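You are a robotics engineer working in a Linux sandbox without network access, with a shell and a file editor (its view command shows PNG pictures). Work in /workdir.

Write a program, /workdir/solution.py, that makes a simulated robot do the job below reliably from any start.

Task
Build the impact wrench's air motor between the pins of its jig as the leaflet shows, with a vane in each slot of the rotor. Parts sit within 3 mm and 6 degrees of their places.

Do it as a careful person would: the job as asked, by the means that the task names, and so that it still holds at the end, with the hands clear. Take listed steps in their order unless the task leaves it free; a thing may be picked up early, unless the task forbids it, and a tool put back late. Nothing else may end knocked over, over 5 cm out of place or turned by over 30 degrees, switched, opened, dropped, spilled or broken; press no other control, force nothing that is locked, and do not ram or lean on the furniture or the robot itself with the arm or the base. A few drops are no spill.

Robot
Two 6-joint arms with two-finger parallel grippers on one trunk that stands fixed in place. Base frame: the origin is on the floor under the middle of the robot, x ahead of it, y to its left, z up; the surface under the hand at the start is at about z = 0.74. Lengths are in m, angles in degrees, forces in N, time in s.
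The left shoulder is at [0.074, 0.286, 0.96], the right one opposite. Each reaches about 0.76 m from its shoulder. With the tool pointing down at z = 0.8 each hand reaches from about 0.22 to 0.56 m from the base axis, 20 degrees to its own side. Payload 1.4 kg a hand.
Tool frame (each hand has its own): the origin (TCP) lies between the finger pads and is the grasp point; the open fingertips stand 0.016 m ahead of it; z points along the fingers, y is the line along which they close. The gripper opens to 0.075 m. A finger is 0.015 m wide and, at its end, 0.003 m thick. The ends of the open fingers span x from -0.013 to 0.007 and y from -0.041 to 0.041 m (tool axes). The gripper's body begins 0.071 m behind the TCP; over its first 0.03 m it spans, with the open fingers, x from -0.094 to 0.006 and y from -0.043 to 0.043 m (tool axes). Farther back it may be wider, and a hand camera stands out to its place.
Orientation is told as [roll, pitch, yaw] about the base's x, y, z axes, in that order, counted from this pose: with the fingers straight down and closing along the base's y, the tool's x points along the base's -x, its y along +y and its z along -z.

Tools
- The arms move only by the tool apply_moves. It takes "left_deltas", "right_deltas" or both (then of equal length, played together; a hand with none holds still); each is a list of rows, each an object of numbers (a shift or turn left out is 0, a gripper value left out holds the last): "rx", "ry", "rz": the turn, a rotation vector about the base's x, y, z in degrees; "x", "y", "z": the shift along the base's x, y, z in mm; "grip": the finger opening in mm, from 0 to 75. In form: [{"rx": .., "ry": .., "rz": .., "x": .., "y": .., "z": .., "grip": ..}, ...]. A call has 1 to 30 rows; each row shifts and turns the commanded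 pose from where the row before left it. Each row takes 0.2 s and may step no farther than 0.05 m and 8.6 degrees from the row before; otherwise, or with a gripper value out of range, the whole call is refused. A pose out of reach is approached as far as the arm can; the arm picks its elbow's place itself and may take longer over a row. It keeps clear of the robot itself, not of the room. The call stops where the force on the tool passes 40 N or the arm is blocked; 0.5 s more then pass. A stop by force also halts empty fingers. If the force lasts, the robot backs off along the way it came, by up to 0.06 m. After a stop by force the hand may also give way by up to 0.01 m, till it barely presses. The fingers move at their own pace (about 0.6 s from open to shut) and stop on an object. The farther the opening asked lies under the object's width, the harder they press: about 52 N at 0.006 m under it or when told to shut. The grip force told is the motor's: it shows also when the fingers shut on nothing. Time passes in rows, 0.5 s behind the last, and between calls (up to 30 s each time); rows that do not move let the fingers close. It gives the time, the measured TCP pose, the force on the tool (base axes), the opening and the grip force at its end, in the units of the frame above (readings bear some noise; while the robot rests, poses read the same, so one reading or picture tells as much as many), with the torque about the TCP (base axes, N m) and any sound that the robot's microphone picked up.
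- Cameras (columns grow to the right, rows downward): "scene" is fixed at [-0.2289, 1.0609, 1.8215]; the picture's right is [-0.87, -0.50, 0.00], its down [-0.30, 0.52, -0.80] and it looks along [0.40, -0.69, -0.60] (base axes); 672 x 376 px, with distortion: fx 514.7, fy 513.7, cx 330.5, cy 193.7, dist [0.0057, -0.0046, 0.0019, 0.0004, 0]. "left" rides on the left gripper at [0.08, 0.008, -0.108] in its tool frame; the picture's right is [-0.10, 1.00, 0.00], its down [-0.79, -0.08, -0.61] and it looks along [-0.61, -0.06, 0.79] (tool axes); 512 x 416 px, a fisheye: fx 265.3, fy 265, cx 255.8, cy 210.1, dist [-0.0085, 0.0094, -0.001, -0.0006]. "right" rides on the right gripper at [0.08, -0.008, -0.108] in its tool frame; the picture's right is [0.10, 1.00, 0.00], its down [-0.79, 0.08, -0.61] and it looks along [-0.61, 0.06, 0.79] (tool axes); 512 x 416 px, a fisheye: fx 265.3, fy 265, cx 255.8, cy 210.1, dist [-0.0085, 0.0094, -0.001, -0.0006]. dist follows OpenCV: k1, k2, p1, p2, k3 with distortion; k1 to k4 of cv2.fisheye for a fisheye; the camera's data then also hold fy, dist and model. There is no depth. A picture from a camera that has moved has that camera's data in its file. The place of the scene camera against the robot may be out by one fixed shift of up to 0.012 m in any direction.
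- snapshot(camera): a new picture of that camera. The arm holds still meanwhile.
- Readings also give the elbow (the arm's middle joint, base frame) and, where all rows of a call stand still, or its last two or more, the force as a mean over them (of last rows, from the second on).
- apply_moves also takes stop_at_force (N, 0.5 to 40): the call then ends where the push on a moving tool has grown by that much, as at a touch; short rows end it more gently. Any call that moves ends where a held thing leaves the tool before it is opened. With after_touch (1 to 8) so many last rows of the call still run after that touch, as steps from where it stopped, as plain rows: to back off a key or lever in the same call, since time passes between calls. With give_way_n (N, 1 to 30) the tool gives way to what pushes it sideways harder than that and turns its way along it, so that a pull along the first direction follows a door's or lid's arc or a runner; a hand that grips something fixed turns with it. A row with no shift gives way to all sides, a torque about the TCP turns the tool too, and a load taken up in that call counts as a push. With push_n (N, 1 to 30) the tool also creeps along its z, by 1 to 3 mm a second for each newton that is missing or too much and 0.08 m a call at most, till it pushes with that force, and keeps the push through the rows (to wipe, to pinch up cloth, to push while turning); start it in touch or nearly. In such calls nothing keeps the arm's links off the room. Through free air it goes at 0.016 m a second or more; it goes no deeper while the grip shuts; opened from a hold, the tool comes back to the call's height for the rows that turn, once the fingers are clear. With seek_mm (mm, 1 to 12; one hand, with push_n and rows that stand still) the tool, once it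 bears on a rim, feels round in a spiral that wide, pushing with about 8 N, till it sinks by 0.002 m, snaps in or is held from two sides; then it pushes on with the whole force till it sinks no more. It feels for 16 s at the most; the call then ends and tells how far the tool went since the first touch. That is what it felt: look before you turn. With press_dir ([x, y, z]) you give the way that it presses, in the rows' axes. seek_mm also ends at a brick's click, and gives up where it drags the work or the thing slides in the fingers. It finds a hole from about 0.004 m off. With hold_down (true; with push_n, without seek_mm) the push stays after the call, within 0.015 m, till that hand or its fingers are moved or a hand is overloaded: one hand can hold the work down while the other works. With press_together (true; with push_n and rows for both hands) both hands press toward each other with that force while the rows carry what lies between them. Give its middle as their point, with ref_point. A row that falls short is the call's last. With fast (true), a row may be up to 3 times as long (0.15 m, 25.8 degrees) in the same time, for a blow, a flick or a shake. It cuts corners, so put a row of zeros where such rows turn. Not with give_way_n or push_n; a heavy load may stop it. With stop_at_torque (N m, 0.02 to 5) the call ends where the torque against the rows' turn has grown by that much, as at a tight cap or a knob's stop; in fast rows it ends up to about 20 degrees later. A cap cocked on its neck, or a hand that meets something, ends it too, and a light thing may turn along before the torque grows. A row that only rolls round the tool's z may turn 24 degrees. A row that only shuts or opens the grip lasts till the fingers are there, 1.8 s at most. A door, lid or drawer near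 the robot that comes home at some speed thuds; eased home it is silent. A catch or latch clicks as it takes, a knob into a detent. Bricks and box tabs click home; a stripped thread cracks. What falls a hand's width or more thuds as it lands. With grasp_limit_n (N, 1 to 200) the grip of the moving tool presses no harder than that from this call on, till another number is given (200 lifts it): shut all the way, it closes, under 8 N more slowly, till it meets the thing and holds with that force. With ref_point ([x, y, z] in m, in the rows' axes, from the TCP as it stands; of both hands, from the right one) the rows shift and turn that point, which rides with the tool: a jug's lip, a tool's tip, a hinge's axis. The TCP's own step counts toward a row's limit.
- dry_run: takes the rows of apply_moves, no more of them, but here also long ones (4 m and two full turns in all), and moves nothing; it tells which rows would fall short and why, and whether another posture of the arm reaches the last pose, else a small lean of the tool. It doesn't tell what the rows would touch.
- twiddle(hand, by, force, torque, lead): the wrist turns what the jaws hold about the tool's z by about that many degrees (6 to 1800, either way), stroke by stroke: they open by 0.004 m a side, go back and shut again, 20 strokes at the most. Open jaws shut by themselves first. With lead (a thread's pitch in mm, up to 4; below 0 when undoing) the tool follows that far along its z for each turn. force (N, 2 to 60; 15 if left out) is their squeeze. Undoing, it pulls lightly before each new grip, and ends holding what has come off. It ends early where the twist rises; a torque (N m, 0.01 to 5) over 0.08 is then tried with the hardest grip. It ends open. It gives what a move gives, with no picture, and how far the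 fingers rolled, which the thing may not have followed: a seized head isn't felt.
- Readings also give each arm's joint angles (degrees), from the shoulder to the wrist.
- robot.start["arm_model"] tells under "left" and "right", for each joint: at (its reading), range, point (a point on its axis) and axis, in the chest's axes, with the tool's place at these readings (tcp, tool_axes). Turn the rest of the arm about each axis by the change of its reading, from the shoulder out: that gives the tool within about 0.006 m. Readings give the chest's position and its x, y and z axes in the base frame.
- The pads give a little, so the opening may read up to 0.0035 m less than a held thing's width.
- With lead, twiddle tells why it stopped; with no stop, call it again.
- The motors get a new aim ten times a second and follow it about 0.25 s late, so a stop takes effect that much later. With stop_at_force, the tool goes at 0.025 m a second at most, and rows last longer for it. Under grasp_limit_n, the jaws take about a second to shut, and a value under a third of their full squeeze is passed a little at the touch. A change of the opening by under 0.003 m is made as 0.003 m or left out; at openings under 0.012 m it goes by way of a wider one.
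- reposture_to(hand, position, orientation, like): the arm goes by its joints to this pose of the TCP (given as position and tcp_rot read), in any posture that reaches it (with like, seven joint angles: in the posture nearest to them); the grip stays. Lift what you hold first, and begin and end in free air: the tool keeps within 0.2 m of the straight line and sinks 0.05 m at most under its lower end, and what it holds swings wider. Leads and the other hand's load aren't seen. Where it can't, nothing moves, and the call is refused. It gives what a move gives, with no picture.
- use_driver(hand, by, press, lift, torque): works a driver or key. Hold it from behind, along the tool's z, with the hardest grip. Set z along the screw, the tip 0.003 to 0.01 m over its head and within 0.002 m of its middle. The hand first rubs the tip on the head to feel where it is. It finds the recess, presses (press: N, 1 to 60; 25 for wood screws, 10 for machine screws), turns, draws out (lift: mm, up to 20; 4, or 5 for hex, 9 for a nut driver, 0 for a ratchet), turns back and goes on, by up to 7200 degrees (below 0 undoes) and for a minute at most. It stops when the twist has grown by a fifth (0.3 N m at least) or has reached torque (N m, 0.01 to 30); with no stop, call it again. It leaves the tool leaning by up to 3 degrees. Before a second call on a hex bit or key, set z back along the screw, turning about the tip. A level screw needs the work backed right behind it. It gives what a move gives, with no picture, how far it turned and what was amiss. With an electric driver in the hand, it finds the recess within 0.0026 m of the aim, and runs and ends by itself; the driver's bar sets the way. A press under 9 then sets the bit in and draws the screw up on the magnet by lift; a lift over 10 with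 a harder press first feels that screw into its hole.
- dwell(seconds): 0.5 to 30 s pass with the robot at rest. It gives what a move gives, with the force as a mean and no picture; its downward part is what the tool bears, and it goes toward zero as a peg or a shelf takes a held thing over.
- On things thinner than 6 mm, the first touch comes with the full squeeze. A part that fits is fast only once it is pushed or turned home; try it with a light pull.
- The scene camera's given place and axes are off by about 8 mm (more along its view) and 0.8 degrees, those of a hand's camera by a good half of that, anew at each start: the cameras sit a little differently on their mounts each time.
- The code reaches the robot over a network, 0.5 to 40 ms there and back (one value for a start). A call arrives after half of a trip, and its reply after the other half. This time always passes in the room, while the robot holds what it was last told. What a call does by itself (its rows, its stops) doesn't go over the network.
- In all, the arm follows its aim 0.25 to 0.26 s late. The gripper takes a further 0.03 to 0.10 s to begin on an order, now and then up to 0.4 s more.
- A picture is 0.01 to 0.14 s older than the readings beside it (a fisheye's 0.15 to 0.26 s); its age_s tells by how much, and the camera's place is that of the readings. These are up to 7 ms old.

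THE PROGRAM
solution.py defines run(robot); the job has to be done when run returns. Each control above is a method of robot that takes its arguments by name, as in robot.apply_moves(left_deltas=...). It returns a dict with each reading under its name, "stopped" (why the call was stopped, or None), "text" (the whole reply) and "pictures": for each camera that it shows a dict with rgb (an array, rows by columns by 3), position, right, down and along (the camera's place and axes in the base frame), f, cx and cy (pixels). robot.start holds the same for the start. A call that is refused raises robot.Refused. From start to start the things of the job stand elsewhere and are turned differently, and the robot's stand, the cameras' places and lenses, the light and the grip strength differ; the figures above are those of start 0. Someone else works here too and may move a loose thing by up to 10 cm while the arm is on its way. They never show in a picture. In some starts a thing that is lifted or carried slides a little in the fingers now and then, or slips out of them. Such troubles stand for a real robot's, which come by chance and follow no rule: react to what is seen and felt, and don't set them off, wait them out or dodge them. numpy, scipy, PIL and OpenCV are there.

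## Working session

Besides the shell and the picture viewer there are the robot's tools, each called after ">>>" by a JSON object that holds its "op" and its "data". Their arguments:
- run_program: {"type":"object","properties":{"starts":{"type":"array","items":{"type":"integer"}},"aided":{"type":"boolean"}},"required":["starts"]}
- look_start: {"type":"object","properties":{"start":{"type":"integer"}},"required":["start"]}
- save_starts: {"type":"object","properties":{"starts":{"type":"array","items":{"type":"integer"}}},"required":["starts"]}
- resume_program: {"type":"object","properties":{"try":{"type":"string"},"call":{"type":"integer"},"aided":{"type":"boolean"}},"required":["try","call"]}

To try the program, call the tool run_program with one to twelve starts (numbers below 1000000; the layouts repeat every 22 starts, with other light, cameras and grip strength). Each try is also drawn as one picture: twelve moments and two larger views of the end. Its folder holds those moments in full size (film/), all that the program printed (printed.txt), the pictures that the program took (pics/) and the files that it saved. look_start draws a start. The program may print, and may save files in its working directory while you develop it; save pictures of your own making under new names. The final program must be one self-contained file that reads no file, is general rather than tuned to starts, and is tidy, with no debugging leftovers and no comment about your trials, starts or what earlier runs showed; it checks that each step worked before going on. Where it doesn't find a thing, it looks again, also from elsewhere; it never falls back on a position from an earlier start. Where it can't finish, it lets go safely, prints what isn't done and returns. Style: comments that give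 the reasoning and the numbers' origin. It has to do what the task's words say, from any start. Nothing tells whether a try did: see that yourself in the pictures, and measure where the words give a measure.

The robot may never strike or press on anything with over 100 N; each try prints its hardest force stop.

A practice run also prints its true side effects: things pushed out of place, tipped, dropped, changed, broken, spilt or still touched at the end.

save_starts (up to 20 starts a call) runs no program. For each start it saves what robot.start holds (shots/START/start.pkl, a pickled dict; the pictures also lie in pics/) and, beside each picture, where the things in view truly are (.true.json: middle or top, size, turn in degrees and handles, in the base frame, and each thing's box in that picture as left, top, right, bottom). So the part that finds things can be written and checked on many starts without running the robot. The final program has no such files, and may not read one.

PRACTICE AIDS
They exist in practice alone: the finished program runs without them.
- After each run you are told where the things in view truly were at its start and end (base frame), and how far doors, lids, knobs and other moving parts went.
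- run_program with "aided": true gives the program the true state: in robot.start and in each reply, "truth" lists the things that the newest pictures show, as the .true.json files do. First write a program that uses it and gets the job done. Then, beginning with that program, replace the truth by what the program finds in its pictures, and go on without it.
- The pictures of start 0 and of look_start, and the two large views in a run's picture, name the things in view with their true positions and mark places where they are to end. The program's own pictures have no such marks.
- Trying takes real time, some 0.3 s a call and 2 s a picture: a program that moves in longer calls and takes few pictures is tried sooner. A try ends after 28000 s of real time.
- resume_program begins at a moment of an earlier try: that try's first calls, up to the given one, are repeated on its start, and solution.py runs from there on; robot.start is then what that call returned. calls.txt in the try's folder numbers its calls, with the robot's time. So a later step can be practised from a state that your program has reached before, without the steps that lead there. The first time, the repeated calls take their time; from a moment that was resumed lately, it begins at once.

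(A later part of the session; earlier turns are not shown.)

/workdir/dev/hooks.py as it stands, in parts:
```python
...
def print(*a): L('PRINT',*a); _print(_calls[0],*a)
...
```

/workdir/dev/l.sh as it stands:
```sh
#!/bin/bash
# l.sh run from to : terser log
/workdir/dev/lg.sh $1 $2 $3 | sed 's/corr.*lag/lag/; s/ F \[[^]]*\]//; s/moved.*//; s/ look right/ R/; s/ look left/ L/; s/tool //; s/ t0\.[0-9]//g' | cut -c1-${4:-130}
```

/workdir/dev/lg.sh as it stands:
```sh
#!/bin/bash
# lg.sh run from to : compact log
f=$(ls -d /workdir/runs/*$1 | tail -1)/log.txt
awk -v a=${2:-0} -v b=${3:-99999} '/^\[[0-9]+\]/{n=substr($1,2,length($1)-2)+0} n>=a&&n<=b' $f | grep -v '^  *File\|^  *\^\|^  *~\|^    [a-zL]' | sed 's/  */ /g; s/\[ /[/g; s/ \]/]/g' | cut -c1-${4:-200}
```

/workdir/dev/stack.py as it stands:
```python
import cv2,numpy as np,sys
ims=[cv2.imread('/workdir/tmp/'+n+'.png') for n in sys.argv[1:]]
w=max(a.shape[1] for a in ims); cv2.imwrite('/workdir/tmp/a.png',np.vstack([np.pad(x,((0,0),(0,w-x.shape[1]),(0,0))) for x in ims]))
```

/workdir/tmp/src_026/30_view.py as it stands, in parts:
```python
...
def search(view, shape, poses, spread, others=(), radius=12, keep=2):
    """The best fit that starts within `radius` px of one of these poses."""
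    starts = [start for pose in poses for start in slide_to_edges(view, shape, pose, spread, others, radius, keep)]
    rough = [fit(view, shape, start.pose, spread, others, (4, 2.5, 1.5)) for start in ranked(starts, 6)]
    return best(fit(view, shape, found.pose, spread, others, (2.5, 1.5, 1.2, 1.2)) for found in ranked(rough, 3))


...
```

>>> {"op": "run_program", "data": {"starts": [226,227,229,230,233,234,237,238]}}

```text
start 226: the program ran to its end; ended at 785 s after 570 calls; force stops 0; side effects: none; picture: runs/028_start226/film.png
truly, at the start (base frame, m): black end plate middle [0.419, 0.079, 0.746], turned 63.0 degrees; motor cylinder middle [0.593, 0.223, 0.76], turned 70.0 degrees; slotted rotor middle [0.546, -0.083, 0.783], turned -87.0 degrees; bronze end plate middle [0.497, 0.2, 0.746], turned 15.0 degrees; fibre vane middle [0.433, -0.054, 0.764], turned -87.0 degrees; fibre vane middle [0.478, -0.052, 0.764], turned -87.0 degrees; fibre vane middle [0.435, -0.089, 0.764], turned -87.0 degrees; fibre vane middle [0.48, -0.086, 0.764], turned -87.0 degrees; fibre vane middle [0.437, -0.124, 0.764], turned -87.0 degrees; fibre vane middle [0.482, -0.121, 0.764], turned -87.0 degrees; steel planet gear middle [0.416, 0.456, 0.746], turned -90.0 degrees; steel planet gear middle [0.416, 0.404, 0.746], turned -90.0 degrees; steel planet gear middle [0.416, 0.508, 0.746], turned -90.0 degrees; small oil bottle middle [0.396, -0.457, 0.783], turned -90.0 degrees; steel planet gear middle [0.416, 0.56, 0.746], turned -90.0 degrees; care kit tray middle [0.231, -0.382, 0.752], turned -90.0 degrees
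truly, at the end (base frame, m): black end plate middle [0.551, 0.055, 0.762], turned 90.0 degrees; motor cylinder middle [0.551, 0.055, 0.788], turned -90.0 degrees; slotted rotor middle [0.551, 0.055, 0.793], turned 30.0 degrees; bronze end plate middle [0.551, 0.055, 0.814], turned -90.0 degrees; care kit tray middle [0.231, -0.382, 0.752], turned -90.0 degrees; small oil bottle middle [0.396, -0.457, 0.783], turned -90.0 degrees; red pot lid middle [0.398, -0.378, 0.745], turned 90.0 degrees; steel planet gear middle [0.416, 0.404, 0.746], turned -90.0 degrees; chisel grease pot middle [0.396, -0.287, 0.76], turned -90.0 degrees; steel planet gear middle [0.416, 0.456, 0.746], turned -90.0 degrees; steel planet gear middle [0.416, 0.508, 0.746], turned -90.0 degrees; spare motor brush middle [0.471, -0.387, 0.754], turned -90.0 degrees; spare motor brush middle [0.471, -0.327, 0.754], turned -90.0 degrees; steel planet gear middle [0.416, 0.56, 0.746], turned -90.0 degrees; small ball bearing middle [0.471, 0.455, 0.744], turned -90.0 degrees; bronze planet gear middle [0.471, 0.503, 0.745], turned -90.0 degrees
570 the air motor is built

start 227: the program ran to its end; ended at 1567 s after 941 calls; force stops 0; side effects: none; picture: runs/028_start227/film.png
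truly, at the start (base frame, m): black end plate middle [0.434, 0.062, 0.746], turned 62.0 degrees; motor cylinder middle [0.385, -0.106, 0.76], turned 159.0 degrees; slotted rotor middle [0.642, -0.142, 0.767], turned -37.0 degrees; bronze end plate middle [0.592, 0.179, 0.746], turned 27.0 degrees; fibre vane middle [0.453, -0.105, 0.764], turned -90.0 degrees; fibre vane middle [0.498, -0.105, 0.764], turned -90.0 degrees; fibre vane middle [0.453, -0.14, 0.764], turned -90.0 degrees; fibre vane middle [0.498, -0.14, 0.764], turned -90.0 degrees; fibre vane middle [0.453, -0.175, 0.764], turned -90.0 degrees; fibre vane middle [0.498, -0.175, 0.764], turned -90.0 degrees; chisel grease pot middle [0.396, -0.337, 0.76], turned -90.0 degrees; care kit tray middle [0.231, -0.432, 0.752], turned -90.0 degrees; spare motor brush middle [0.471, -0.377, 0.754], turned -90.0 degrees; red pot lid middle [0.398, -0.428, 0.745], turned 90.0 degrees; vane rack middle [0.516, -0.14, 0.749], turned -90.0 degrees; spare motor brush middle [0.471, -0.437, 0.754], turned -90.0 degrees
truly, at the end (base frame, m): black end plate middle [0.551, 0.005, 0.762], turned 90.0 degrees; motor cylinder middle [0.551, 0.005, 0.788], turned -90.0 degrees; slotted rotor middle [0.55, 0.005, 0.793], turned -150.0 degrees; bronze end plate middle [0.551, 0.005, 0.814], turned -90.0 degrees; care kit tray middle [0.231, -0.432, 0.752], turned -90.0 degrees; chisel grease pot middle [0.396, -0.337, 0.76], turned -90.0 degrees; small oil bottle middle [0.396, -0.507, 0.783], turned -90.0 degrees; red pot lid middle [0.398, -0.428, 0.745], turned 90.0 degrees; spare motor brush middle [0.471, -0.377, 0.754], turned -90.0 degrees; spare motor brush middle [0.471, -0.437, 0.754], turned -90.0 degrees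; black planet carrier middle [0.596, 0.412, 0.773], turned -90.0 degrees; motor pinion middle [0.596, 0.348, 0.772], turned -90.0 degrees; shaft rack middle [0.596, 0.42, 0.753], turned -90.0 degrees; vane rack middle [0.516, -0.14, 0.749], turned -90.0 degrees
159 the rotor has slipped from the fingers; looking again
221 the hand doesn't get to the rotor; looking again
279 the hand doesn't get to the rotor; looking again
337 the hand doesn't get to the rotor; looking again
392 the rotor is not where it was; looking again
941 the air motor is built

start 229: the program ran to its end; ended at 874 s after 607 calls; force stops 0; side effects: none; picture: runs/028_start229/film.png
truly, at the start (base frame, m): black end plate middle [0.387, 0.239, 0.746], turned -80.0 degrees; motor cylinder middle [0.516, 0.159, 0.76], turned 85.0 degrees; slotted rotor middle [0.565, -0.124, 0.776], turned 24.0 degrees; bronze end plate middle [0.35, -0.019, 0.746], turned -115.0 degrees; fibre vane middle [0.363, -0.13, 0.764], turned -92.0 degrees; fibre vane middle [0.408, -0.131, 0.764], turned -92.0 degrees; fibre vane middle [0.362, -0.165, 0.764], turned -92.0 degrees; fibre vane middle [0.407, -0.166, 0.764], turned -92.0 degrees; fibre vane middle [0.361, -0.2, 0.764], turned -92.0 degrees; fibre vane middle [0.406, -0.201, 0.764], turned -92.0 degrees; chisel grease pot middle [0.346, -0.337, 0.76], turned -90.0 degrees; vane rack middle [0.425, -0.167, 0.749], turned -92.0 degrees; spare motor brush middle [0.421, -0.377, 0.754], turned -90.0 degrees; red pot lid middle [0.348, -0.428, 0.745], turned 90.0 degrees; care kit tray middle [0.181, -0.432, 0.752], turned -90.0 degrees; spare motor brush middle [0.421, -0.437, 0.754], turned -90.0 degrees
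truly, at the end (base frame, m): black end plate middle [0.501, 0.005, 0.762], turned -89.0 degrees; motor cylinder middle [0.501, 0.005, 0.788], turned -90.0 degrees; slotted rotor middle [0.501, 0.005, 0.793], turned 90.0 degrees; bronze end plate middle [0.501, 0.005, 0.814], turned -90.0 degrees; care kit tray middle [0.181, -0.432, 0.752], turned -90.0 degrees; chisel grease pot middle [0.346, -0.337, 0.76], turned -90.0 degrees; small oil bottle middle [0.346, -0.507, 0.783], turned -90.0 degrees; red pot lid middle [0.348, -0.428, 0.745], turned 90.0 degrees; spare motor brush middle [0.421, -0.377, 0.754], turned -90.0 degrees; spare motor brush middle [0.421, -0.437, 0.754], turned -90.0 degrees; motor pinion middle [0.546, 0.348, 0.772], turned -90.0 degrees; shaft rack middle [0.546, 0.42, 0.753], turned -90.0 degrees; vane rack middle [0.426, -0.167, 0.749], turned -92.0 degrees
607 the air motor is built

start 230: the program ran to its end; ended at 1296 s after 632 calls; force stops 0; side effects: none; picture: runs/028_start230/film.png
truly, at the start (base frame, m): black end plate middle [0.452, 0.106, 0.746], turned -25.0 degrees; motor cylinder middle [0.428, 0.212, 0.76], turned 117.0 degrees; slotted rotor middle [0.524, -0.209, 0.783], turned -99.0 degrees; bronze end plate middle [0.541, 0.159, 0.746], turned -121.0 degrees; fibre vane middle [0.42, -0.157, 0.764], turned -99.0 degrees; fibre vane middle [0.465, -0.164, 0.764], turned -99.0 degrees; fibre vane middle [0.415, -0.191, 0.764], turned -99.0 degrees; fibre vane middle [0.459, -0.199, 0.764], turned -99.0 degrees; fibre vane middle [0.409, -0.226, 0.764], turned -99.0 degrees; fibre vane middle [0.453, -0.233, 0.764], turned -99.0 degrees; chisel grease pot middle [0.346,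 -0.387, 0.76], turned -90.0 degrees; vane rack middle [0.477, -0.202, 0.749], turned -99.0 degrees; spare motor brush middle [0.421, -0.427, 0.754], turned -90.0 degrees; red pot lid middle [0.348, -0.477, 0.745], turned 90.0 degrees; care kit tray middle [0.181, -0.482, 0.752], turned -90.0 degrees; steel planet gear middle [0.366, 0.304, 0.746], turned -90.0 degrees
truly, at the end (base frame, m): black end plate middle [0.501, -0.045, 0.762], turned -90.0 degrees; motor cylinder middle [0.501, -0.045, 0.788], turned -91.0 degrees; slotted rotor middle [0.556, -0.174, 0.776], turned -45.0 degrees; bronze end plate middle [0.541, 0.159, 0.746], turned -121.0 degrees; fibre vane middle [0.42, -0.157, 0.764], turned -100.0 degrees; fibre vane middle [0.464, -0.164, 0.764], turned -100.0 degrees; fibre vane middle [0.414, -0.191, 0.764], turned -100.0 degrees; fibre vane middle [0.458, -0.199, 0.764], turned -100.0 degrees; fibre vane middle [0.408, -0.226, 0.764], turned -100.0 degrees; fibre vane middle [0.452, -0.233, 0.764], turned -100.0 degrees; chisel grease pot middle [0.346, -0.387, 0.76], turned -90.0 degrees; care kit tray middle [0.181, -0.482, 0.752], turned -90.0 degrees; steel planet gear middle [0.366, 0.408, 0.746], turned -90.0 degrees; steel planet gear middle [0.366, 0.356, 0.746], turned -90.0 degrees; red pot lid middle [0.348, -0.477, 0.745], turned 90.0 degrees; steel planet gear middle [0.366, 0.46, 0.746], turned -90.0 degrees
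96 the cylinder has slipped from the fingers; looking again
177 the rotor has slipped from the fingers; looking again
250 the rotor is not to be found; looking again
322 the rotor is not to be found; looking again
370 the rotor is not where it was; looking again
414 no hand can bring the rotor to its place; looking again
485 the rotor is not to be found; looking again
557 the rotor is not to be found; looking again
629 the rotor is not to be found; looking again
632 not done: rotor, vane, vane, vane, vane, vane, vane, bronze end plate

start 233: the program ran to its end; ended at 1401 s after 834 calls; force stops 0; side effects: none; picture: runs/028_start233/film.png
truly, at the start (base frame, m): black end plate middle [0.51, 0.163, 0.746], turned 101.0 degrees; motor cylinder middle [0.52, 0.072, 0.76], turned -102.0 degrees; slotted rotor middle [0.62, -0.204, 0.783], turned -83.0 degrees; bronze end plate middle [0.651, 0.165, 0.746], turned -69.0 degrees; fibre vane middle [0.506, -0.182, 0.764], turned -83.0 degrees; fibre vane middle [0.551, -0.176, 0.764], turned -83.0 degrees; fibre vane middle [0.51, -0.216, 0.764], turned -83.0 degrees; fibre vane middle [0.555, -0.211, 0.764], turned -83.0 degrees; fibre vane middle [0.514, -0.251, 0.764], turned -83.0 degrees; fibre vane middle [0.559, -0.246, 0.764], turned -83.0 degrees; steel planet gear middle [0.466, 0.408, 0.746], turned -90.0 degrees; steel planet gear middle [0.466, 0.46, 0.746], turned -90.0 degrees; steel planet gear middle [0.466, 0.356, 0.746], turned -90.0 degrees; steel planet gear middle [0.466, 0.304, 0.746], turned -90.0 degrees; chisel grease pot middle [0.446, -0.387, 0.76], turned -90.0 degrees; care kit tray middle [0.281, -0.482, 0.752], turned -90.0 degrees
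truly, at the end (base frame, m): black end plate middle [0.601, -0.045, 0.762], turned 90.0 degrees; motor cylinder middle [0.601, -0.045, 0.788], turned -90.0 degrees; slotted rotor middle [0.601, -0.045, 0.793], turned -151.0 degrees; bronze end plate middle [0.651, 0.165, 0.746], turned -69.0 degrees; care kit tray middle [0.281, -0.482, 0.752], turned -90.0 degrees; chisel grease pot middle [0.446, -0.387, 0.76], turned -90.0 degrees; red pot lid middle [0.448, -0.478, 0.745], turned 90.0 degrees; steel planet gear middle [0.466, 0.408, 0.746], turned -90.0 degrees; steel planet gear middle [0.466, 0.356, 0.746], turned -90.0 degrees; steel planet gear middle [0.466, 0.46, 0.746], turned -90.0 degrees; small oil bottle middle [0.446, -0.557, 0.783], turned -90.0 degrees; steel planet gear middle [0.466, 0.304, 0.746], turned -90.0 degrees; bronze planet gear middle [0.521, 0.403, 0.745], turned -90.0 degrees; small ball bearing middle [0.521, 0.355, 0.744], turned -90.0 degrees; bronze planet gear middle [0.521, 0.455, 0.745], turned -90.0 degrees; spare motor brush middle [0.521, -0.487, 0.754], turned -90.0 degrees
662 the bronze end plate is not where it was; looking again
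687 the rotor's slots are not to be seen; looking again
711 the rotor's slots are not to be seen; looking again
735 the rotor's slots are not to be seen; looking again
759 the rotor's slots are not to be seen; looking again
783 the rotor's slots are not to be seen; looking again
807 the rotor's slots are not to be seen; looking again
831 the rotor's slots are not to be seen; looking again
834 not done: bronze end plate

start 234: the program ran to its end; ended at 916 s after 618 calls; force stops 0; side effects: none; picture: runs/028_start234/film.png
truly, at the start (base frame, m): black end plate middle [0.432, 0.063, 0.746], turned -136.0 degrees; motor cylinder middle [0.44, 0.189, 0.76], turned 153.0 degrees; slotted rotor middle [0.622, -0.148, 0.758], turned 87.0 degrees; bronze end plate middle [0.595, 0.113, 0.746], turned -62.0 degrees; fibre vane middle [0.418, -0.088, 0.764], turned -92.0 degrees; fibre vane middle [0.463, -0.09, 0.764], turned -92.0 degrees; fibre vane middle [0.417, -0.123, 0.764], turned -92.0 degrees; fibre vane middle [0.462, -0.125, 0.764], turned -92.0 degrees; fibre vane middle [0.415, -0.158, 0.764], turned -92.0 degrees; fibre vane middle [0.46, -0.16, 0.764], turned -92.0 degrees; vane rack middle [0.48, -0.125, 0.749], turned -92.0 degrees; chisel grease pot middle [0.396, -0.337, 0.76], turned -90.0 degrees; care kit tray middle [0.231, -0.432, 0.752], turned -90.0 degrees; spare motor brush middle [0.471, -0.377, 0.754], turned -90.0 degrees; red pot lid middle [0.398, -0.427, 0.745], turned 90.0 degrees; spare motor brush middle [0.471, -0.437, 0.754], turned -90.0 degrees
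truly, at the end (base frame, m): black end plate middle [0.551, 0.005, 0.762], turned -90.0 degrees; motor cylinder middle [0.551, 0.005, 0.788], turned -90.0 degrees; slotted rotor middle [0.551, 0.006, 0.793], turned -149.0 degrees; bronze end plate middle [0.551, 0.005, 0.814], turned -90.0 degrees; care kit tray middle [0.231, -0.432, 0.752], turned -90.0 degrees; chisel grease pot middle [0.396, -0.337, 0.76], turned -90.0 degrees; small oil bottle middle [0.396, -0.507, 0.783], turned -90.0 degrees; red pot lid middle [0.398, -0.427, 0.745], turned 90.0 degrees; spare motor brush middle [0.471, -0.377, 0.754], turned -90.0 degrees; spare motor brush middle [0.471, -0.437, 0.754], turned -90.0 degrees; motor pinion middle [0.596, 0.348, 0.772], turned -90.0 degrees; shaft rack middle [0.596, 0.42, 0.753], turned -90.0 degrees; vane rack middle [0.483, -0.126, 0.749], turned -93.0 degrees
618 the air motor is built

start 237: the program ran to its end; ended at 804 s after 578 calls; force stops 0; side effects: none; picture: runs/028_start237/film.png
truly, at the start (base frame, m): black end plate middle [0.447, 0.164, 0.746], turned -135.0 degrees; motor cylinder middle [0.458, 0.265, 0.76], turned 7.0 degrees; slotted rotor middle [0.583, -0.098, 0.762], turned -102.0 degrees; bronze end plate middle [0.393, 0.047, 0.746], turned -54.0 degrees; fibre vane middle [0.391, -0.06, 0.764], turned -94.0 degrees; fibre vane middle [0.436, -0.063, 0.764], turned -94.0 degrees; fibre vane middle [0.389, -0.094, 0.764], turned -94.0 degrees; fibre vane middle [0.434, -0.098, 0.764], turned -94.0 degrees; fibre vane middle [0.386, -0.129, 0.764], turned -94.0 degrees; fibre vane middle [0.431, -0.133, 0.764], turned -94.0 degrees; chisel grease pot middle [0.346,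 -0.287, 0.76], turned -90.0 degrees; vane rack middle [0.452, -0.099, 0.749], turned -94.0 degrees; spare motor brush middle [0.421, -0.327, 0.754], turned -90.0 degrees; care kit tray middle [0.181, -0.382, 0.752], turned -90.0 degrees; red pot lid middle [0.348, -0.377, 0.745], turned 90.0 degrees; spare motor brush middle [0.421, -0.387, 0.754], turned -90.0 degrees
truly, at the end (base frame, m): black end plate middle [0.501, 0.055, 0.762], turned -90.0 degrees; motor cylinder middle [0.501, 0.055, 0.788], turned -90.0 degrees; slotted rotor middle [0.501, 0.055, 0.793], turned -30.0 degrees; bronze end plate middle [0.501, 0.055, 0.814], turned -90.0 degrees; small oil bottle middle [0.346, -0.457, 0.783], turned -90.0 degrees; red pot lid middle [0.348, -0.377, 0.745], turned 90.0 degrees; care kit tray middle [0.181, -0.382, 0.752], turned -90.0 degrees; steel planet gear middle [0.366, 0.404, 0.746], turned -90.0 degrees; chisel grease pot middle [0.346, -0.287, 0.76], turned -90.0 degrees; steel planet gear middle [0.366, 0.456, 0.746], turned -90.0 degrees; spare motor brush middle [0.421, -0.387, 0.754], turned -90.0 degrees; spare motor brush middle [0.421, -0.327, 0.754], turned -90.0 degrees; small ball bearing middle [0.421, 0.455, 0.744], turned -90.0 degrees; bronze planet gear middle [0.421, 0.503, 0.745], turned -90.0 degrees; knurled nut middle [0.476, 0.49, 0.749], turned 90.0 degrees; knurled nut middle [0.476, 0.55, 0.749], turned 90.0 degrees
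578 the air motor is built

start 238: the program ran to its end; ended at 936 s after 630 calls; force stops 0; side effects: none; picture: runs/028_start238/film.png
truly, at the start (base frame, m): black end plate middle [0.384, 0.111, 0.746], turned 101.0 degrees; motor cylinder middle [0.493, 0.127, 0.76], turned -112.0 degrees; slotted rotor middle [0.548, -0.148, 0.758], turned -123.0 degrees; bronze end plate middle [0.391, 0.025, 0.746], turned -100.0 degrees; fibre vane middle [0.371, -0.062, 0.764], turned -110.0 degrees; fibre vane middle [0.414, -0.078, 0.764], turned -110.0 degrees; fibre vane middle [0.359, -0.095, 0.764], turned -110.0 degrees; fibre vane middle [0.402, -0.111, 0.764], turned -110.0 degrees; fibre vane middle [0.347, -0.128, 0.764], turned -110.0 degrees; fibre vane middle [0.39, -0.144, 0.764], turned -110.0 degrees; chisel grease pot middle [0.346, -0.337, 0.76], turned -90.0 degrees; vane rack middle [0.419, -0.117, 0.749], turned -110.0 degrees; steel planet gear middle [0.366, 0.354, 0.746], turned -90.0 degrees; spare motor brush middle [0.421, -0.377, 0.754], turned -90.0 degrees; care kit tray middle [0.181, -0.432, 0.752], turned -90.0 degrees; red pot lid middle [0.348, -0.428, 0.745], turned 90.0 degrees
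truly, at the end (base frame, m): black end plate middle [0.501, 0.005, 0.762], turned 90.0 degrees; motor cylinder middle [0.501, 0.005, 0.788], turned -90.0 degrees; slotted rotor middle [0.501, 0.005, 0.793], turned 149.0 degrees; bronze end plate middle [0.501, 0.005, 0.814], turned -91.0 degrees; chisel grease pot middle [0.346, -0.337, 0.76], turned -90.0 degrees; care kit tray middle [0.181, -0.432, 0.752], turned -90.0 degrees; small oil bottle middle [0.346, -0.507, 0.783], turned -90.0 degrees; red pot lid middle [0.348, -0.428, 0.745], turned 90.0 degrees; steel planet gear middle [0.366, 0.406, 0.746], turned -90.0 degrees; steel planet gear middle [0.366, 0.354, 0.746], turned -90.0 degrees; steel planet gear middle [0.366, 0.458, 0.746], turned -90.0 degrees; spare motor brush middle [0.421, -0.377, 0.754], turned -90.0 degrees; spare motor brush middle [0.421, -0.437, 0.754], turned -90.0 degrees; steel planet gear middle [0.366, 0.51, 0.746], turned -90.0 degrees; small ball bearing middle [0.421, 0.405, 0.744], turned -90.0 degrees; bronze planet gear middle [0.421, 0.453, 0.745], turned -90.0 degrees
52 the black end plate has slipped from the fingers; looking again
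630 the air motor is built
```

```bash
cd /workdir; python dev/stat.py 028 10 | cut -c1-600; dev/l.sh 028_start233 650 690 150
```

```text
226 L6 lag 4 cpu 85 high@[] lowsee 243:0.47 284:0.39 413:0.48 419:0.47 483:0.49
    514:vane gripscore 0.39/60 | 570:the air motor is built
227 L7 lag 7 cpu 224 high@[111, 481] lowsee 276:0.47 279:0.48 337:0.4 492:0.49 567:0.33 570:0.32 641:0.33 896:0.46 899:0.37 902:0.36 905:0.37
    137:rotor slid1 [3 0 8 0 -1 0] | 159:STOP/SOUND apply_moves stopped in row 16 (left hand): the held thing left the tool; the commanded pose is now  | 159:the rotor has slipped from the fingers | 221:the hand doesn't get to the rotor | 279:the hand doesn't get to the rotor | 337:the hand doesn't get to the rotor | 392:the rotor is not where it was | 910:bronze gripscore 0.37/226 | 913:bronze gripscore 0.37/226 | 916:bronze gripscore 0.36/226
229 L9 lag 5 cpu 96 high@[148] lowsee 
    607:the air motor is built
230 L10 lag 4 cpu 328 high@[] lowsee 
    96:STOP/SOUND apply_moves stopped in row 8 (left hand): the held thing left the tool; the commanded pose is now t | 96:the cylinder has slipped from the fingers | 177:STOP/SOUND apply_moves stopped in row 7 (right hand): the held thing left the tool; the commanded pose is now  | 177:the rotor has slipped from the fingers | 250:the rotor is not to be found | 322:the rotor is not to be found | 370:the rotor is not where it was | 414:no hand can bring the rotor to its place | 485:the rotor is not to be found | 557:the rotor is not to be found
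233 L13 lag 6 cpu 114 high@[64, 67, 71, 83, 86, 90, 99, 102, 107, 125, 128, 132, 138, 141, 151, 154, 251, 261] lowsee 289:0.49 292:0.46 295:0.43 298:0.44 359:0.47 362:0.46 653:0.42 656:0.36 659:0.36 800:0.35
    107:(in) the black end plate doesn't go in | 662:the bronze end plate is not where it was | 687:the rotor's slots are not to be seen | 711:the rotor's slots are not to be seen | 735:the rotor's slots are not to be seen | 759:the rotor's slots are not to be seen | 783:the rotor's slots are not to be seen | 807:the rotor's slots are not to be seen | 831:the rotor's slots are not to be seen | 834:not done: bronze end plate
234 L14 lag 5 cpu 102 high@[90, 176] lowsee 
    560:vane gripscore 0.36/63 | 618:the air motor is built
237 L17 lag 3 cpu 107 high@[571] lowsee 
    578:the air motor is built
238 L18 lag 4 cpu 136 high@[] lowsee 
    52:STOP/SOUND apply_moves stopped in row 3 (left hand): the held thing left the tool; the commanded pose is now t | 52:the black end plate has slipped from the fingers | 419:vane gripscore 0.36/58 | 630:the air motor is built
[650] L A [39.1 219.3 58.8] lag [0.3 1.5 1.6] open 75.0 
[650] see bronze end plate True 0.55/250 [49.1 214.5 1.8] y-68.5 t1.0 
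[653] L A [40.8 221.9 29.6] lag [-0.4 0.8 0.] open 75.0 
[653] see bronze end plate True 0.42/249 [50.7 217. 3.9] y-69.0 t1.6 
[656] L A [44.2 223.7 21.1] lag [-0.5 1. 0.5] open 75.0 
[656] see bronze end plate True 0.36/249 [50.4 217.1 3.6] y-68.6 t1.3 
[659] L A [44.5 221.4 21.4] lag [0.4 0.9 0.5] open 75.0 
[659] see bronze end plate True 0.36/249 [50.3 217.3 4.3] y-68.9 t1.5 
[662] L A [42.2 222.7 21.2] lag [0.3 0.6 0.3] open 75.0 
[662] see bronze end plate False 0.34/249 [49.5 219.1 4.3] y-69.5 t1.4 
[662] << TROUBLE close_on the bronze end plate is not where it was
[662] PRINT the bronze end plate is not where it was; looking again
[662] STEP ['bronze end plate'] 1 doubt
[668] R A [0. 1.1 118.9] lag [-0.1 1.4 0.6] open 13.0 
[668] see_seated bronze end plate False 0.11/147 [3.1 1.7 69.] y-68.9 
[672] L A [1.4 2. 118.3] lag [0.1 0.3 -0.1] open 75.0 
[672] see_seated bronze end plate False 0.16/144 [-1. -0.3 67.8] y-68.9 
[676] R A [1.7 -0.5 120.8] lag [1.5 -1.2 2.3] open 13.0 
[676] see_seated rotor True 0.73/152 [-0.4 -0.2 27.9] y-90.7 
[676] slot -91 True
[676] slot -31 True
[676] slot 29 None
[676] slot 89 True
[676] slot 149 True
[676] slot -151 True
[680] L A [3. 1.8 119.5] lag [1.9 0.3 1.1] open 75.0 
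[680] see_seated rotor True 0.76/136 [-0.3 -0.3 28.] y-91.3 
[680] slot 29 None
[684] R A [1.1 -0.7 116.8] lag [0.5 0.6 -1.3] open 13.0 
[684] see_seated rotor True 0.61/113 [-0.4 -0.8 27.7] y-91.8 
[684] slot 28 None
[687] R A [-0.3 -1.1 116.4] lag [-0.7 -0.5 -1.6] open 13.0 
[687] see_seated rotor True 0.73/154 [-0. -0.2 28.] y-90.5 
[687] slot 30 None
[687] PRINT the rotor's slots are not to be seen; looking again
[687] STEP ['bronze end plate'] 1 doubt
```

```bash
cd /workdir && cat dev/show.py | head -40; python dev/show.py 028_start233 3 430 650,653,656,662,672,680 && echo ok
```

```text
# show.py run cols size which [zoom] : overlays of looks. which: comma list of call numbers or a:b ; zoom: class name to crop round
exec(open('/workdir/dev/common.py').read())
def load_view(rec):
    v=View(rec['pic']); T=[(globals()[n](),Pose(*p) if p else None,Pose(*g) if g else None) for n,p,g in rec['things']]
    v.place(Pose(*rec['tool']),Pose(*rec['mount']),[(Hand(rec['opening']),Pose())]+[(s,g) for s,p,g in T if g]); v.T=T
    return v
def draw(v,size,zoom=None,marks=True):
    items=[]; crop=[0,0,512,416]; hand=v.hand; known=[(s,p) for s,p,g in v.T if p and not g]; pts=[]
    for s,p,g in v.T:
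        if g: v.hand=hand[:1]; e=placed(visible_edges(v,s,v.tool@g,known),v.tool@g); v.hand=hand
        elif p: e=placed(visible_edges(v,s,p,[k for k in known if k[0] is not s]),p)
        else: continue
        if len(e):
            items.append(e)
            if zoom and (type(s).__name__ in zoom.split('+') or 'held' in zoom and g): pts.append(v.pixels(e[:,:3]))
    if zoom and zoom[0].isdigit(): crop=[int(x) for x in zoom.split(',')]
    elif pts:
        a=np.vstack(pts); c=(a.min(0)+a.max(0))/2; r=np.ptp(a,axis=0).max()/2+15
        crop=[*np.maximum(c-r,0).astype(int),*np.minimum(c+r,[512,416]).astype(int)]
    return overlay(v,items if marks else [],size,crop)
if __name__=='__main__':
    ims=[]
    for run in sys.argv[1].split(','):
        V=pickle.load(open(glob.glob(f'/workdir/runs/*{run}/views.pkl')[-1],'rb')); w=sys.argv[4]
        ns=[n for n in V if int(w.split(':')[0])<=n<=int(w.split(':')[1])] if ':' in w else [int(x) for x in w.split(',')]
        for n in ns:
            im=draw(load_view(V[n]),int(sys.argv[3]),sys.argv[5] if len(sys.argv)>5 and sys.argv[5]!='-' else None,len(sys.argv)<7); cv2.putText(im,f'{run[-6:]}:{n}',(4,14),0,.5,(0,255,255),1); ims.append(im)
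    sheet(ims,int(sys.argv[2]),'/workdir/tmp/a.png')
ok
```

View /workdir/tmp/a.png

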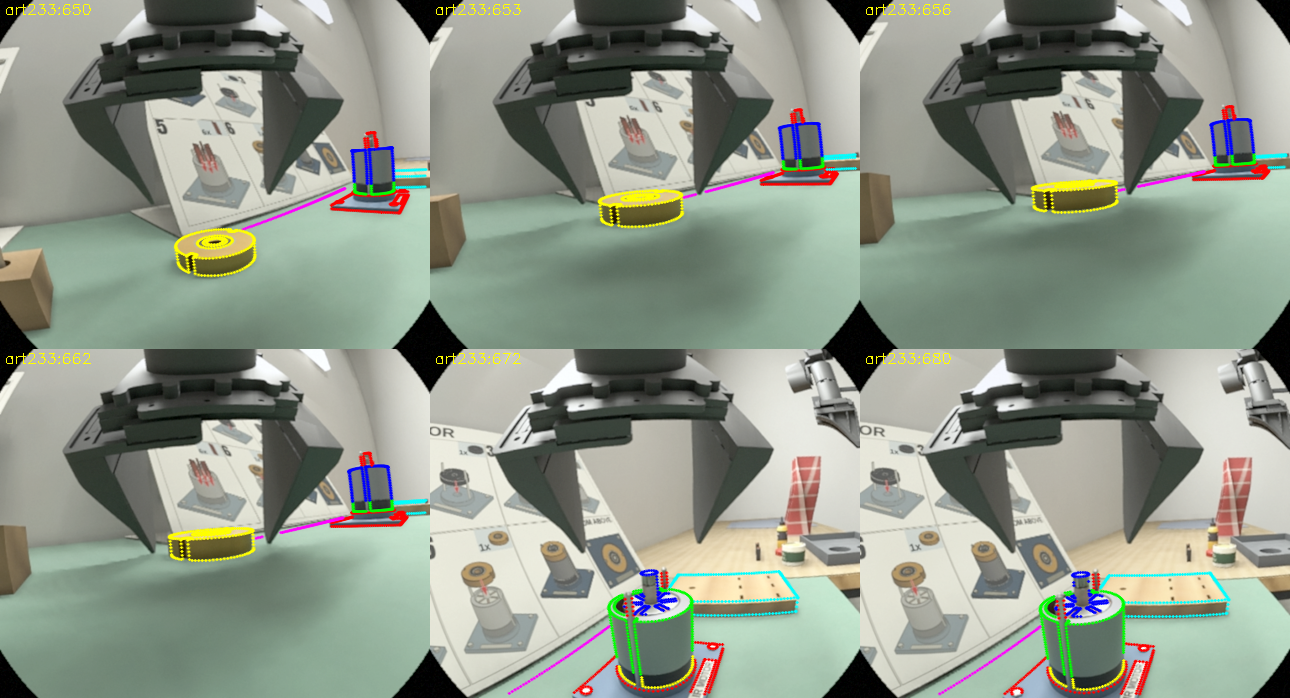

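```bash
cd /workdir && dev/l.sh 028_start233 35 160 140 | grep -v "grip 0\|>> lower\|>> align" | sed 's/open [0-9.]* //; s/lag/l/' | head -90
```

```text
[37] L - [-92. 211.3 19.4] l [-0.4 -0.6 -0.1] 
[37] see black end plate True 0.58/184 [-83. 206.5 2.3] y-75.2 
[40] L A [-92. 208.1 22.6] l [-0.8 0. 0.9] 
[40] see black end plate True 0.58/184 [-84.3 206.8 4.8] y-82.8 t1.0 
[43] L - [-91. 209.9 21.2] l [0.1 0.1 -0.] 
[43] see black end plate True 0.58/184 [-84.1 205.8 4.5] y-84.5 
[49] L A [-11.2 2.4 108.4] l [0.1 1.1 -1.9] held [-4.6 -1.2 91.6] y-89.3
[49] >> enter [0. 0. 84.5] y-90.0
[52] L A [-4.5 7. 105.] l [0.3 1.7 -1.7] held [1.9 3.2 88.2] y-89.8
[52] miss [-3.2 1.9 0.7 -0.2 -0.5 0.2]
[55] L A [-6.2 4. 106.4] l [0.7 1.8 0.5] held [0.3 0.3 89.6] y-90.3
[55] miss [-0.3 0.3 2.1 -0. 0. -0.3]
[58] L A [-6.3 2.5 105.3] l [0.8 0.8 0.4] held [-0.1 -1. 88.6] y-89.8
[58] miss [1. -0.1 1.1 -0.1 -0.3 0.2]
[61] L A [-6.6 3.2 104.5] l [0.3 1.4 0.2] held [-0.3 -0.3 87.8] y-89.8
[61] miss [0.3 -0.3 0.3 -0.1 -0. 0.2]
[64] L A [-5.3 2. 100.6] l [1.3 0.3 4.8] held [1.1 -1.6 84.] y-89.8
[64] miss [1.6 1.1 6.5 0.3 -0.3 0.2]
[64] << lower 6.5
[67] L A [-4.6 1.3 100.9] l [1.6 -0.6 5.4] held [1.9 -2.5 84.3] y-91.1 t1.1
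[67] miss [2.5 1.9 6.8 0.9 -0.7 -1.1]
[67] << lower 6.8
[71] L A [-5.6 1.3 100.6] l [2. 0.9 5.2] held [1. -2.1 84.1] y-89.8 t1.1
[71] miss [2.1 1. 6.6 1.1 0.1 0.2]
[71] << lower 6.6
[74] L A [-5.5 3. 104.7] l [1.2 1.4 0.5] held [0.8 -0.6 88.] y-90.3
[74] miss [0.6 0.8 0.5 0.2 -0. -0.3]
[77] L A [-7.4 4.2 104.] l [-0.2 1.5 0.3] held [-0.9 0.5 87.2] y-90.3
[77] miss [-0.5 -0.9 -0.3 -0.3 -0. -0.3]
[80] L A [-6.8 4.2 104.1] l [0.3 1.9 0.2] held [-0.3 0.6 87.3] y-90.1
[80] miss [-0.6 -0.3 -0.2 -0. -0. -0.1]
[83] L A [-5.3 2.4 100.7] l [1.2 0.5 5.6] held [1.4 -1.3 84.1] y-90.1
[83] miss [1.3 1.4 6.6 0.6 -0.3 -0.1]
[83] << lower 6.6
[86] L A [-4.9 1. 101.] l [1.8 -0.4 5.7] held [1.8 -2.8 84.4] y-90.7
[86] miss [2.8 1.8 6.9 0.8 -0.4 -0.7]
[86] << lower 6.9
[90] L A [-5.3 0.8 101.2] l [2.3 1. 5.9] held [1.4 -2.8 84.6] y-89.7 t1.0
[90] miss [2.8 1.4 7.1 1. -0.1 0.3]
[90] << lower 7.1
[93] L A [-6.7 3.3 104.8] l [-0.2 1.3 0.4] held [-0.6 -0.1 88.1] y-89.9
[93] miss [0.1 -0.6 0.6 -0.1 -0.1 0.1]
[96] L A [-5.9 3.5 104.3] l [0.3 1.5 0.7] held [0.5 0. 87.5] y-90.1
[96] miss [-0. 0.5 0. 0. 0.3 -0.1]
[99] L A [-5.3 3. 100.8] l [1.3 1.2 5.4] held [1.1 -0.6 84.1] y-90.3
[99] miss [0.6 1.1 6.6 0.5 0. -0.3]
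[99] << lower 6.6
[102] L A [-5.1 1.3 100.7] l [1.6 -0.3 5.9] held [1.4 -2.5 84.] y-90.7
[102] miss [2.5 1.4 6.5 0.7 -0.4 -0.7]
[102] << lower 6.5
[107] L A [-5.6 2. 99.4] l [1.2 0.2 4.6] held [0.9 -1.6 82.7] y-92.3 t1.4
[107] miss [1.6 0.9 5.2 1.2 0.7 -2.3]
[107] << lower 5.2
[107] << TROUBLE enter the black end plate doesn't go in
[110] L A [-8.2 3.4 111.8] l [0.2 0.9 -0.9] held [-1.7 -0.4 95.1] y-91.5
[110] >> enter [0. 0. 84.5] y-90.0
[113] L A [-4.3 7. 107.7] l [0.6 1.3 2.4] held [2.1 3.3 91.] y-88.7
[113] miss [-3.3 2.1 3.5 -0.3 -0.7 1.3]
[116] L A [-5.8 4.2 101.5] l [1.3 2. -0.4] held [0.8 0.8 84.7] y-89.4
[116] miss [-0.8 0.8 -2.8 0.2 0.5 0.6]
[119] L A [-7.3 4.4 103.5] l [0.1 2.6 0.4] held [-0.9 0.7 86.8] y-89.8
[119] miss [-0.7 -0.9 -0.7 0. -0.1 0.2]
[122] L A [-6.9 3. 103.7] l [-0.1 1.4 0.2] held [-0.4 -0.6 86.9] y-90.2
[122] miss [0.6 -0.4 -0.6 -0.1 0.1 -0.2]
[125] L A [-5.4 1.7 100.7] l [1.5 0.2 5.3] held [1.3 -2. 84.] y-90.2
[125] miss [2. 1.3 6.5 0.7 -0.3 -0.2]
[125] << lower 6.5
[128] L A [-4.9 0.9 101.1] l [1.8 -0.8 5.8] held [1.9 -2.9 84.5] y-90.4 t1.2
[128] miss [2.9 1.9 7. 1.1 -0.4 -0.4]
[128] << lower 7.0
[132] L A [-5.3 0.6 101.3] l [2.4 0.6 5.8] held [1.5 -2.9 84.7] y-89.5
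[132] miss [2.9 1.5 7.2 0.9 0. 0.5]
[132] << lower 7.2
[135] L A [-7.3 3.8 103.5] l [-0.7 1.9 -0.4] held [-0.4 0.1 86.8] y-89.8
[135] miss [-0.1 -0.4 -0.7 0.2 -0.1 0.2]
[138] L A [-5.3 2.2 100.9] l [1.3 1.2 4.9] held [1.6 -1.6 84.2] y-89.9
[138] miss [1.6 1.6 6.7 0.4 -0.3 0.1]
[138] << lower 6.7
[141] L A [-4.8 1.1 101.] l [1.3 -0.6 5.2] held [2. -2.9 84.3] y-90.7
[141] miss [2.9 2. 6.8 0.5 -0.5 -0.7]
[141] << lower 6.8
[145] L A [-5.6 2.1 97.7] l [1.6 2.3 2.1] held [1.4 -1.5 80.9] y-91.4 t1.6
[145] miss [1.5 1.4 3.4 1. 1.2 -1.4]
[145] << lower 3.4
[145] >> seat [0. 0. 16.] y-90.0
[148] L A [-4. 1.5 36.2] l [1.5 0.5 2.4] held [2.9 -2.2 19.4] y-91.4 t1.1
[148] miss [2.2 2.9 3.4 0.8 0.7 -1.4]
[148] << lower 3.4
[151] L A [-4.1 1.5 35.5] l [1.1 0.3 4.2] held [2.9 -2.2 18.7] y-91.4 t1.2
[151] miss [2.2 2.9 5.7 1. 0.7 -1.4]
```

```bash
cd /workdir && cat > tmp/b1.py <<'EOF'
import re,glob,numpy as np,sys
num=lambda s:[float(x) for x in re.findall(r'-?\d+\.?\d*',s)]
rows={}
for d in sorted(sum((glob.glob(f'/workdir/runs/{p}*/') for p in sys.argv[1].split(',')),[])):
    try: Ls=open(d+'log.txt').read().split('\n')
    except: continue
    name=None; inseat=False; held=None; fails=0
    for l in Ls:
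        m=re.search(r'plan (\w+).* set yaw (\S+) lean (\S+) goal',l)
        if m: name,yaw,lean=m[1],float(m[2]),float(m[3]); inseat=False; fails=0; held=None
        if '>> seat' in l: inseat=True; held=None
        if '<< lower' in l and not inseat and num(l)[-1]>3.5: fails+=1
        if inseat and 'held' in l and held is None: held=num(l.split('held')[1])
        if '>> let_go' in l and inseat and name in('black','cylinder','bronze') and held:
            u=np.array([np.cos(np.radians(yaw)),np.sin(np.radians(yaw))]); v=np.array([-u[1],u[0]])
            rows.setdefault(name,[]).append((lean,held[:2]@u,held[:2]@v*np.sign(yaw),fails,d[-4:-1])); inseat=False
for n,r in rows.items():
    print(n)
    for lean in sorted({x[0] for x in r}):
        s=[x for x in r if x[0]==lean]; a=np.array([x[1:4] for x in s])
        print(f'  lean {lean:.0f} n {len(s)} depth {a[:,0].mean():.1f} sd {a[:,0].std():.1f} side {a[:,1].mean():.1f} sd {a[:,1].std():.1f} fails {a[:,2].astype(int).tolist()}')
EOF
python tmp/b1.py 026,028
```

```text
black
  lean 10 n 1 depth 0.9 sd 0.0 side -0.5 sd 0.0 fails [0]
  lean 30 n 14 depth 0.3 sd 0.6 side 0.1 sd 0.2 fails [0, 0, 0, 0, 0, 0, 0, 0, 0, 0, 0, 0, 0, 0]
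  lean 35 n 2 depth 1.0 sd 0.9 side 0.1 sd 0.0 fails [0, 0]
  lean 45 n 1 depth 2.9 sd 0.0 side -0.0 sd 0.0 fails [1]
  lean 50 n 2 depth 3.1 sd 0.6 side 0.2 sd 0.3 fails [0, 14]
cylinder
  lean 15 n 2 depth -0.3 sd 0.5 side 0.1 sd 0.2 fails [0, 0]
  lean 20 n 6 depth 0.0 sd 0.3 side 0.2 sd 0.2 fails [0, 1, 0, 0, 0, 0]
  lean 25 n 3 depth -0.1 sd 0.3 side 0.1 sd 0.1 fails [0, 0, 0]
  lean 30 n 2 depth 0.2 sd 0.0 side 0.1 sd 0.0 fails [0, 0]
  lean 35 n 3 depth 0.9 sd 0.7 side 0.2 sd 0.1 fails [0, 0, 0]
  lean 40 n 2 depth 0.6 sd 0.3 side 0.2 sd 0.2 fails [0, 0]
  lean 50 n 2 depth 0.7 sd 0.9 side 0.0 sd 0.2 fails [1, 1]
bronze
  lean 15 n 4 depth -0.9 sd 0.1 side 0.3 sd 0.1 fails [0, 0, 0, 0]
  lean 20 n 6 depth -0.2 sd 0.5 side 0.2 sd 0.2 fails [0, 0, 0, 0, 0, 0]
  lean 30 n 3 depth 0.3 sd 0.4 side 0.2 sd 0.3 fails [0, 0, 0]
  lean 40 n 1 depth 1.3 sd 0.0 side 1.2 sd 0.0 fails [0]
  lean 45 n 2 depth 1.6 sd 0.1 side 0.6 sd 0.2 fails [0, 0]
```

```bash
cd /workdir && python dev/show.py 028_start233 2 600 61,110 held && cp tmp/a.png tmp/b.png && python dev/show.py 028_start233 2 600 61,110 held nomarks && python dev/stack.py b a
```

```text
(no output)
```

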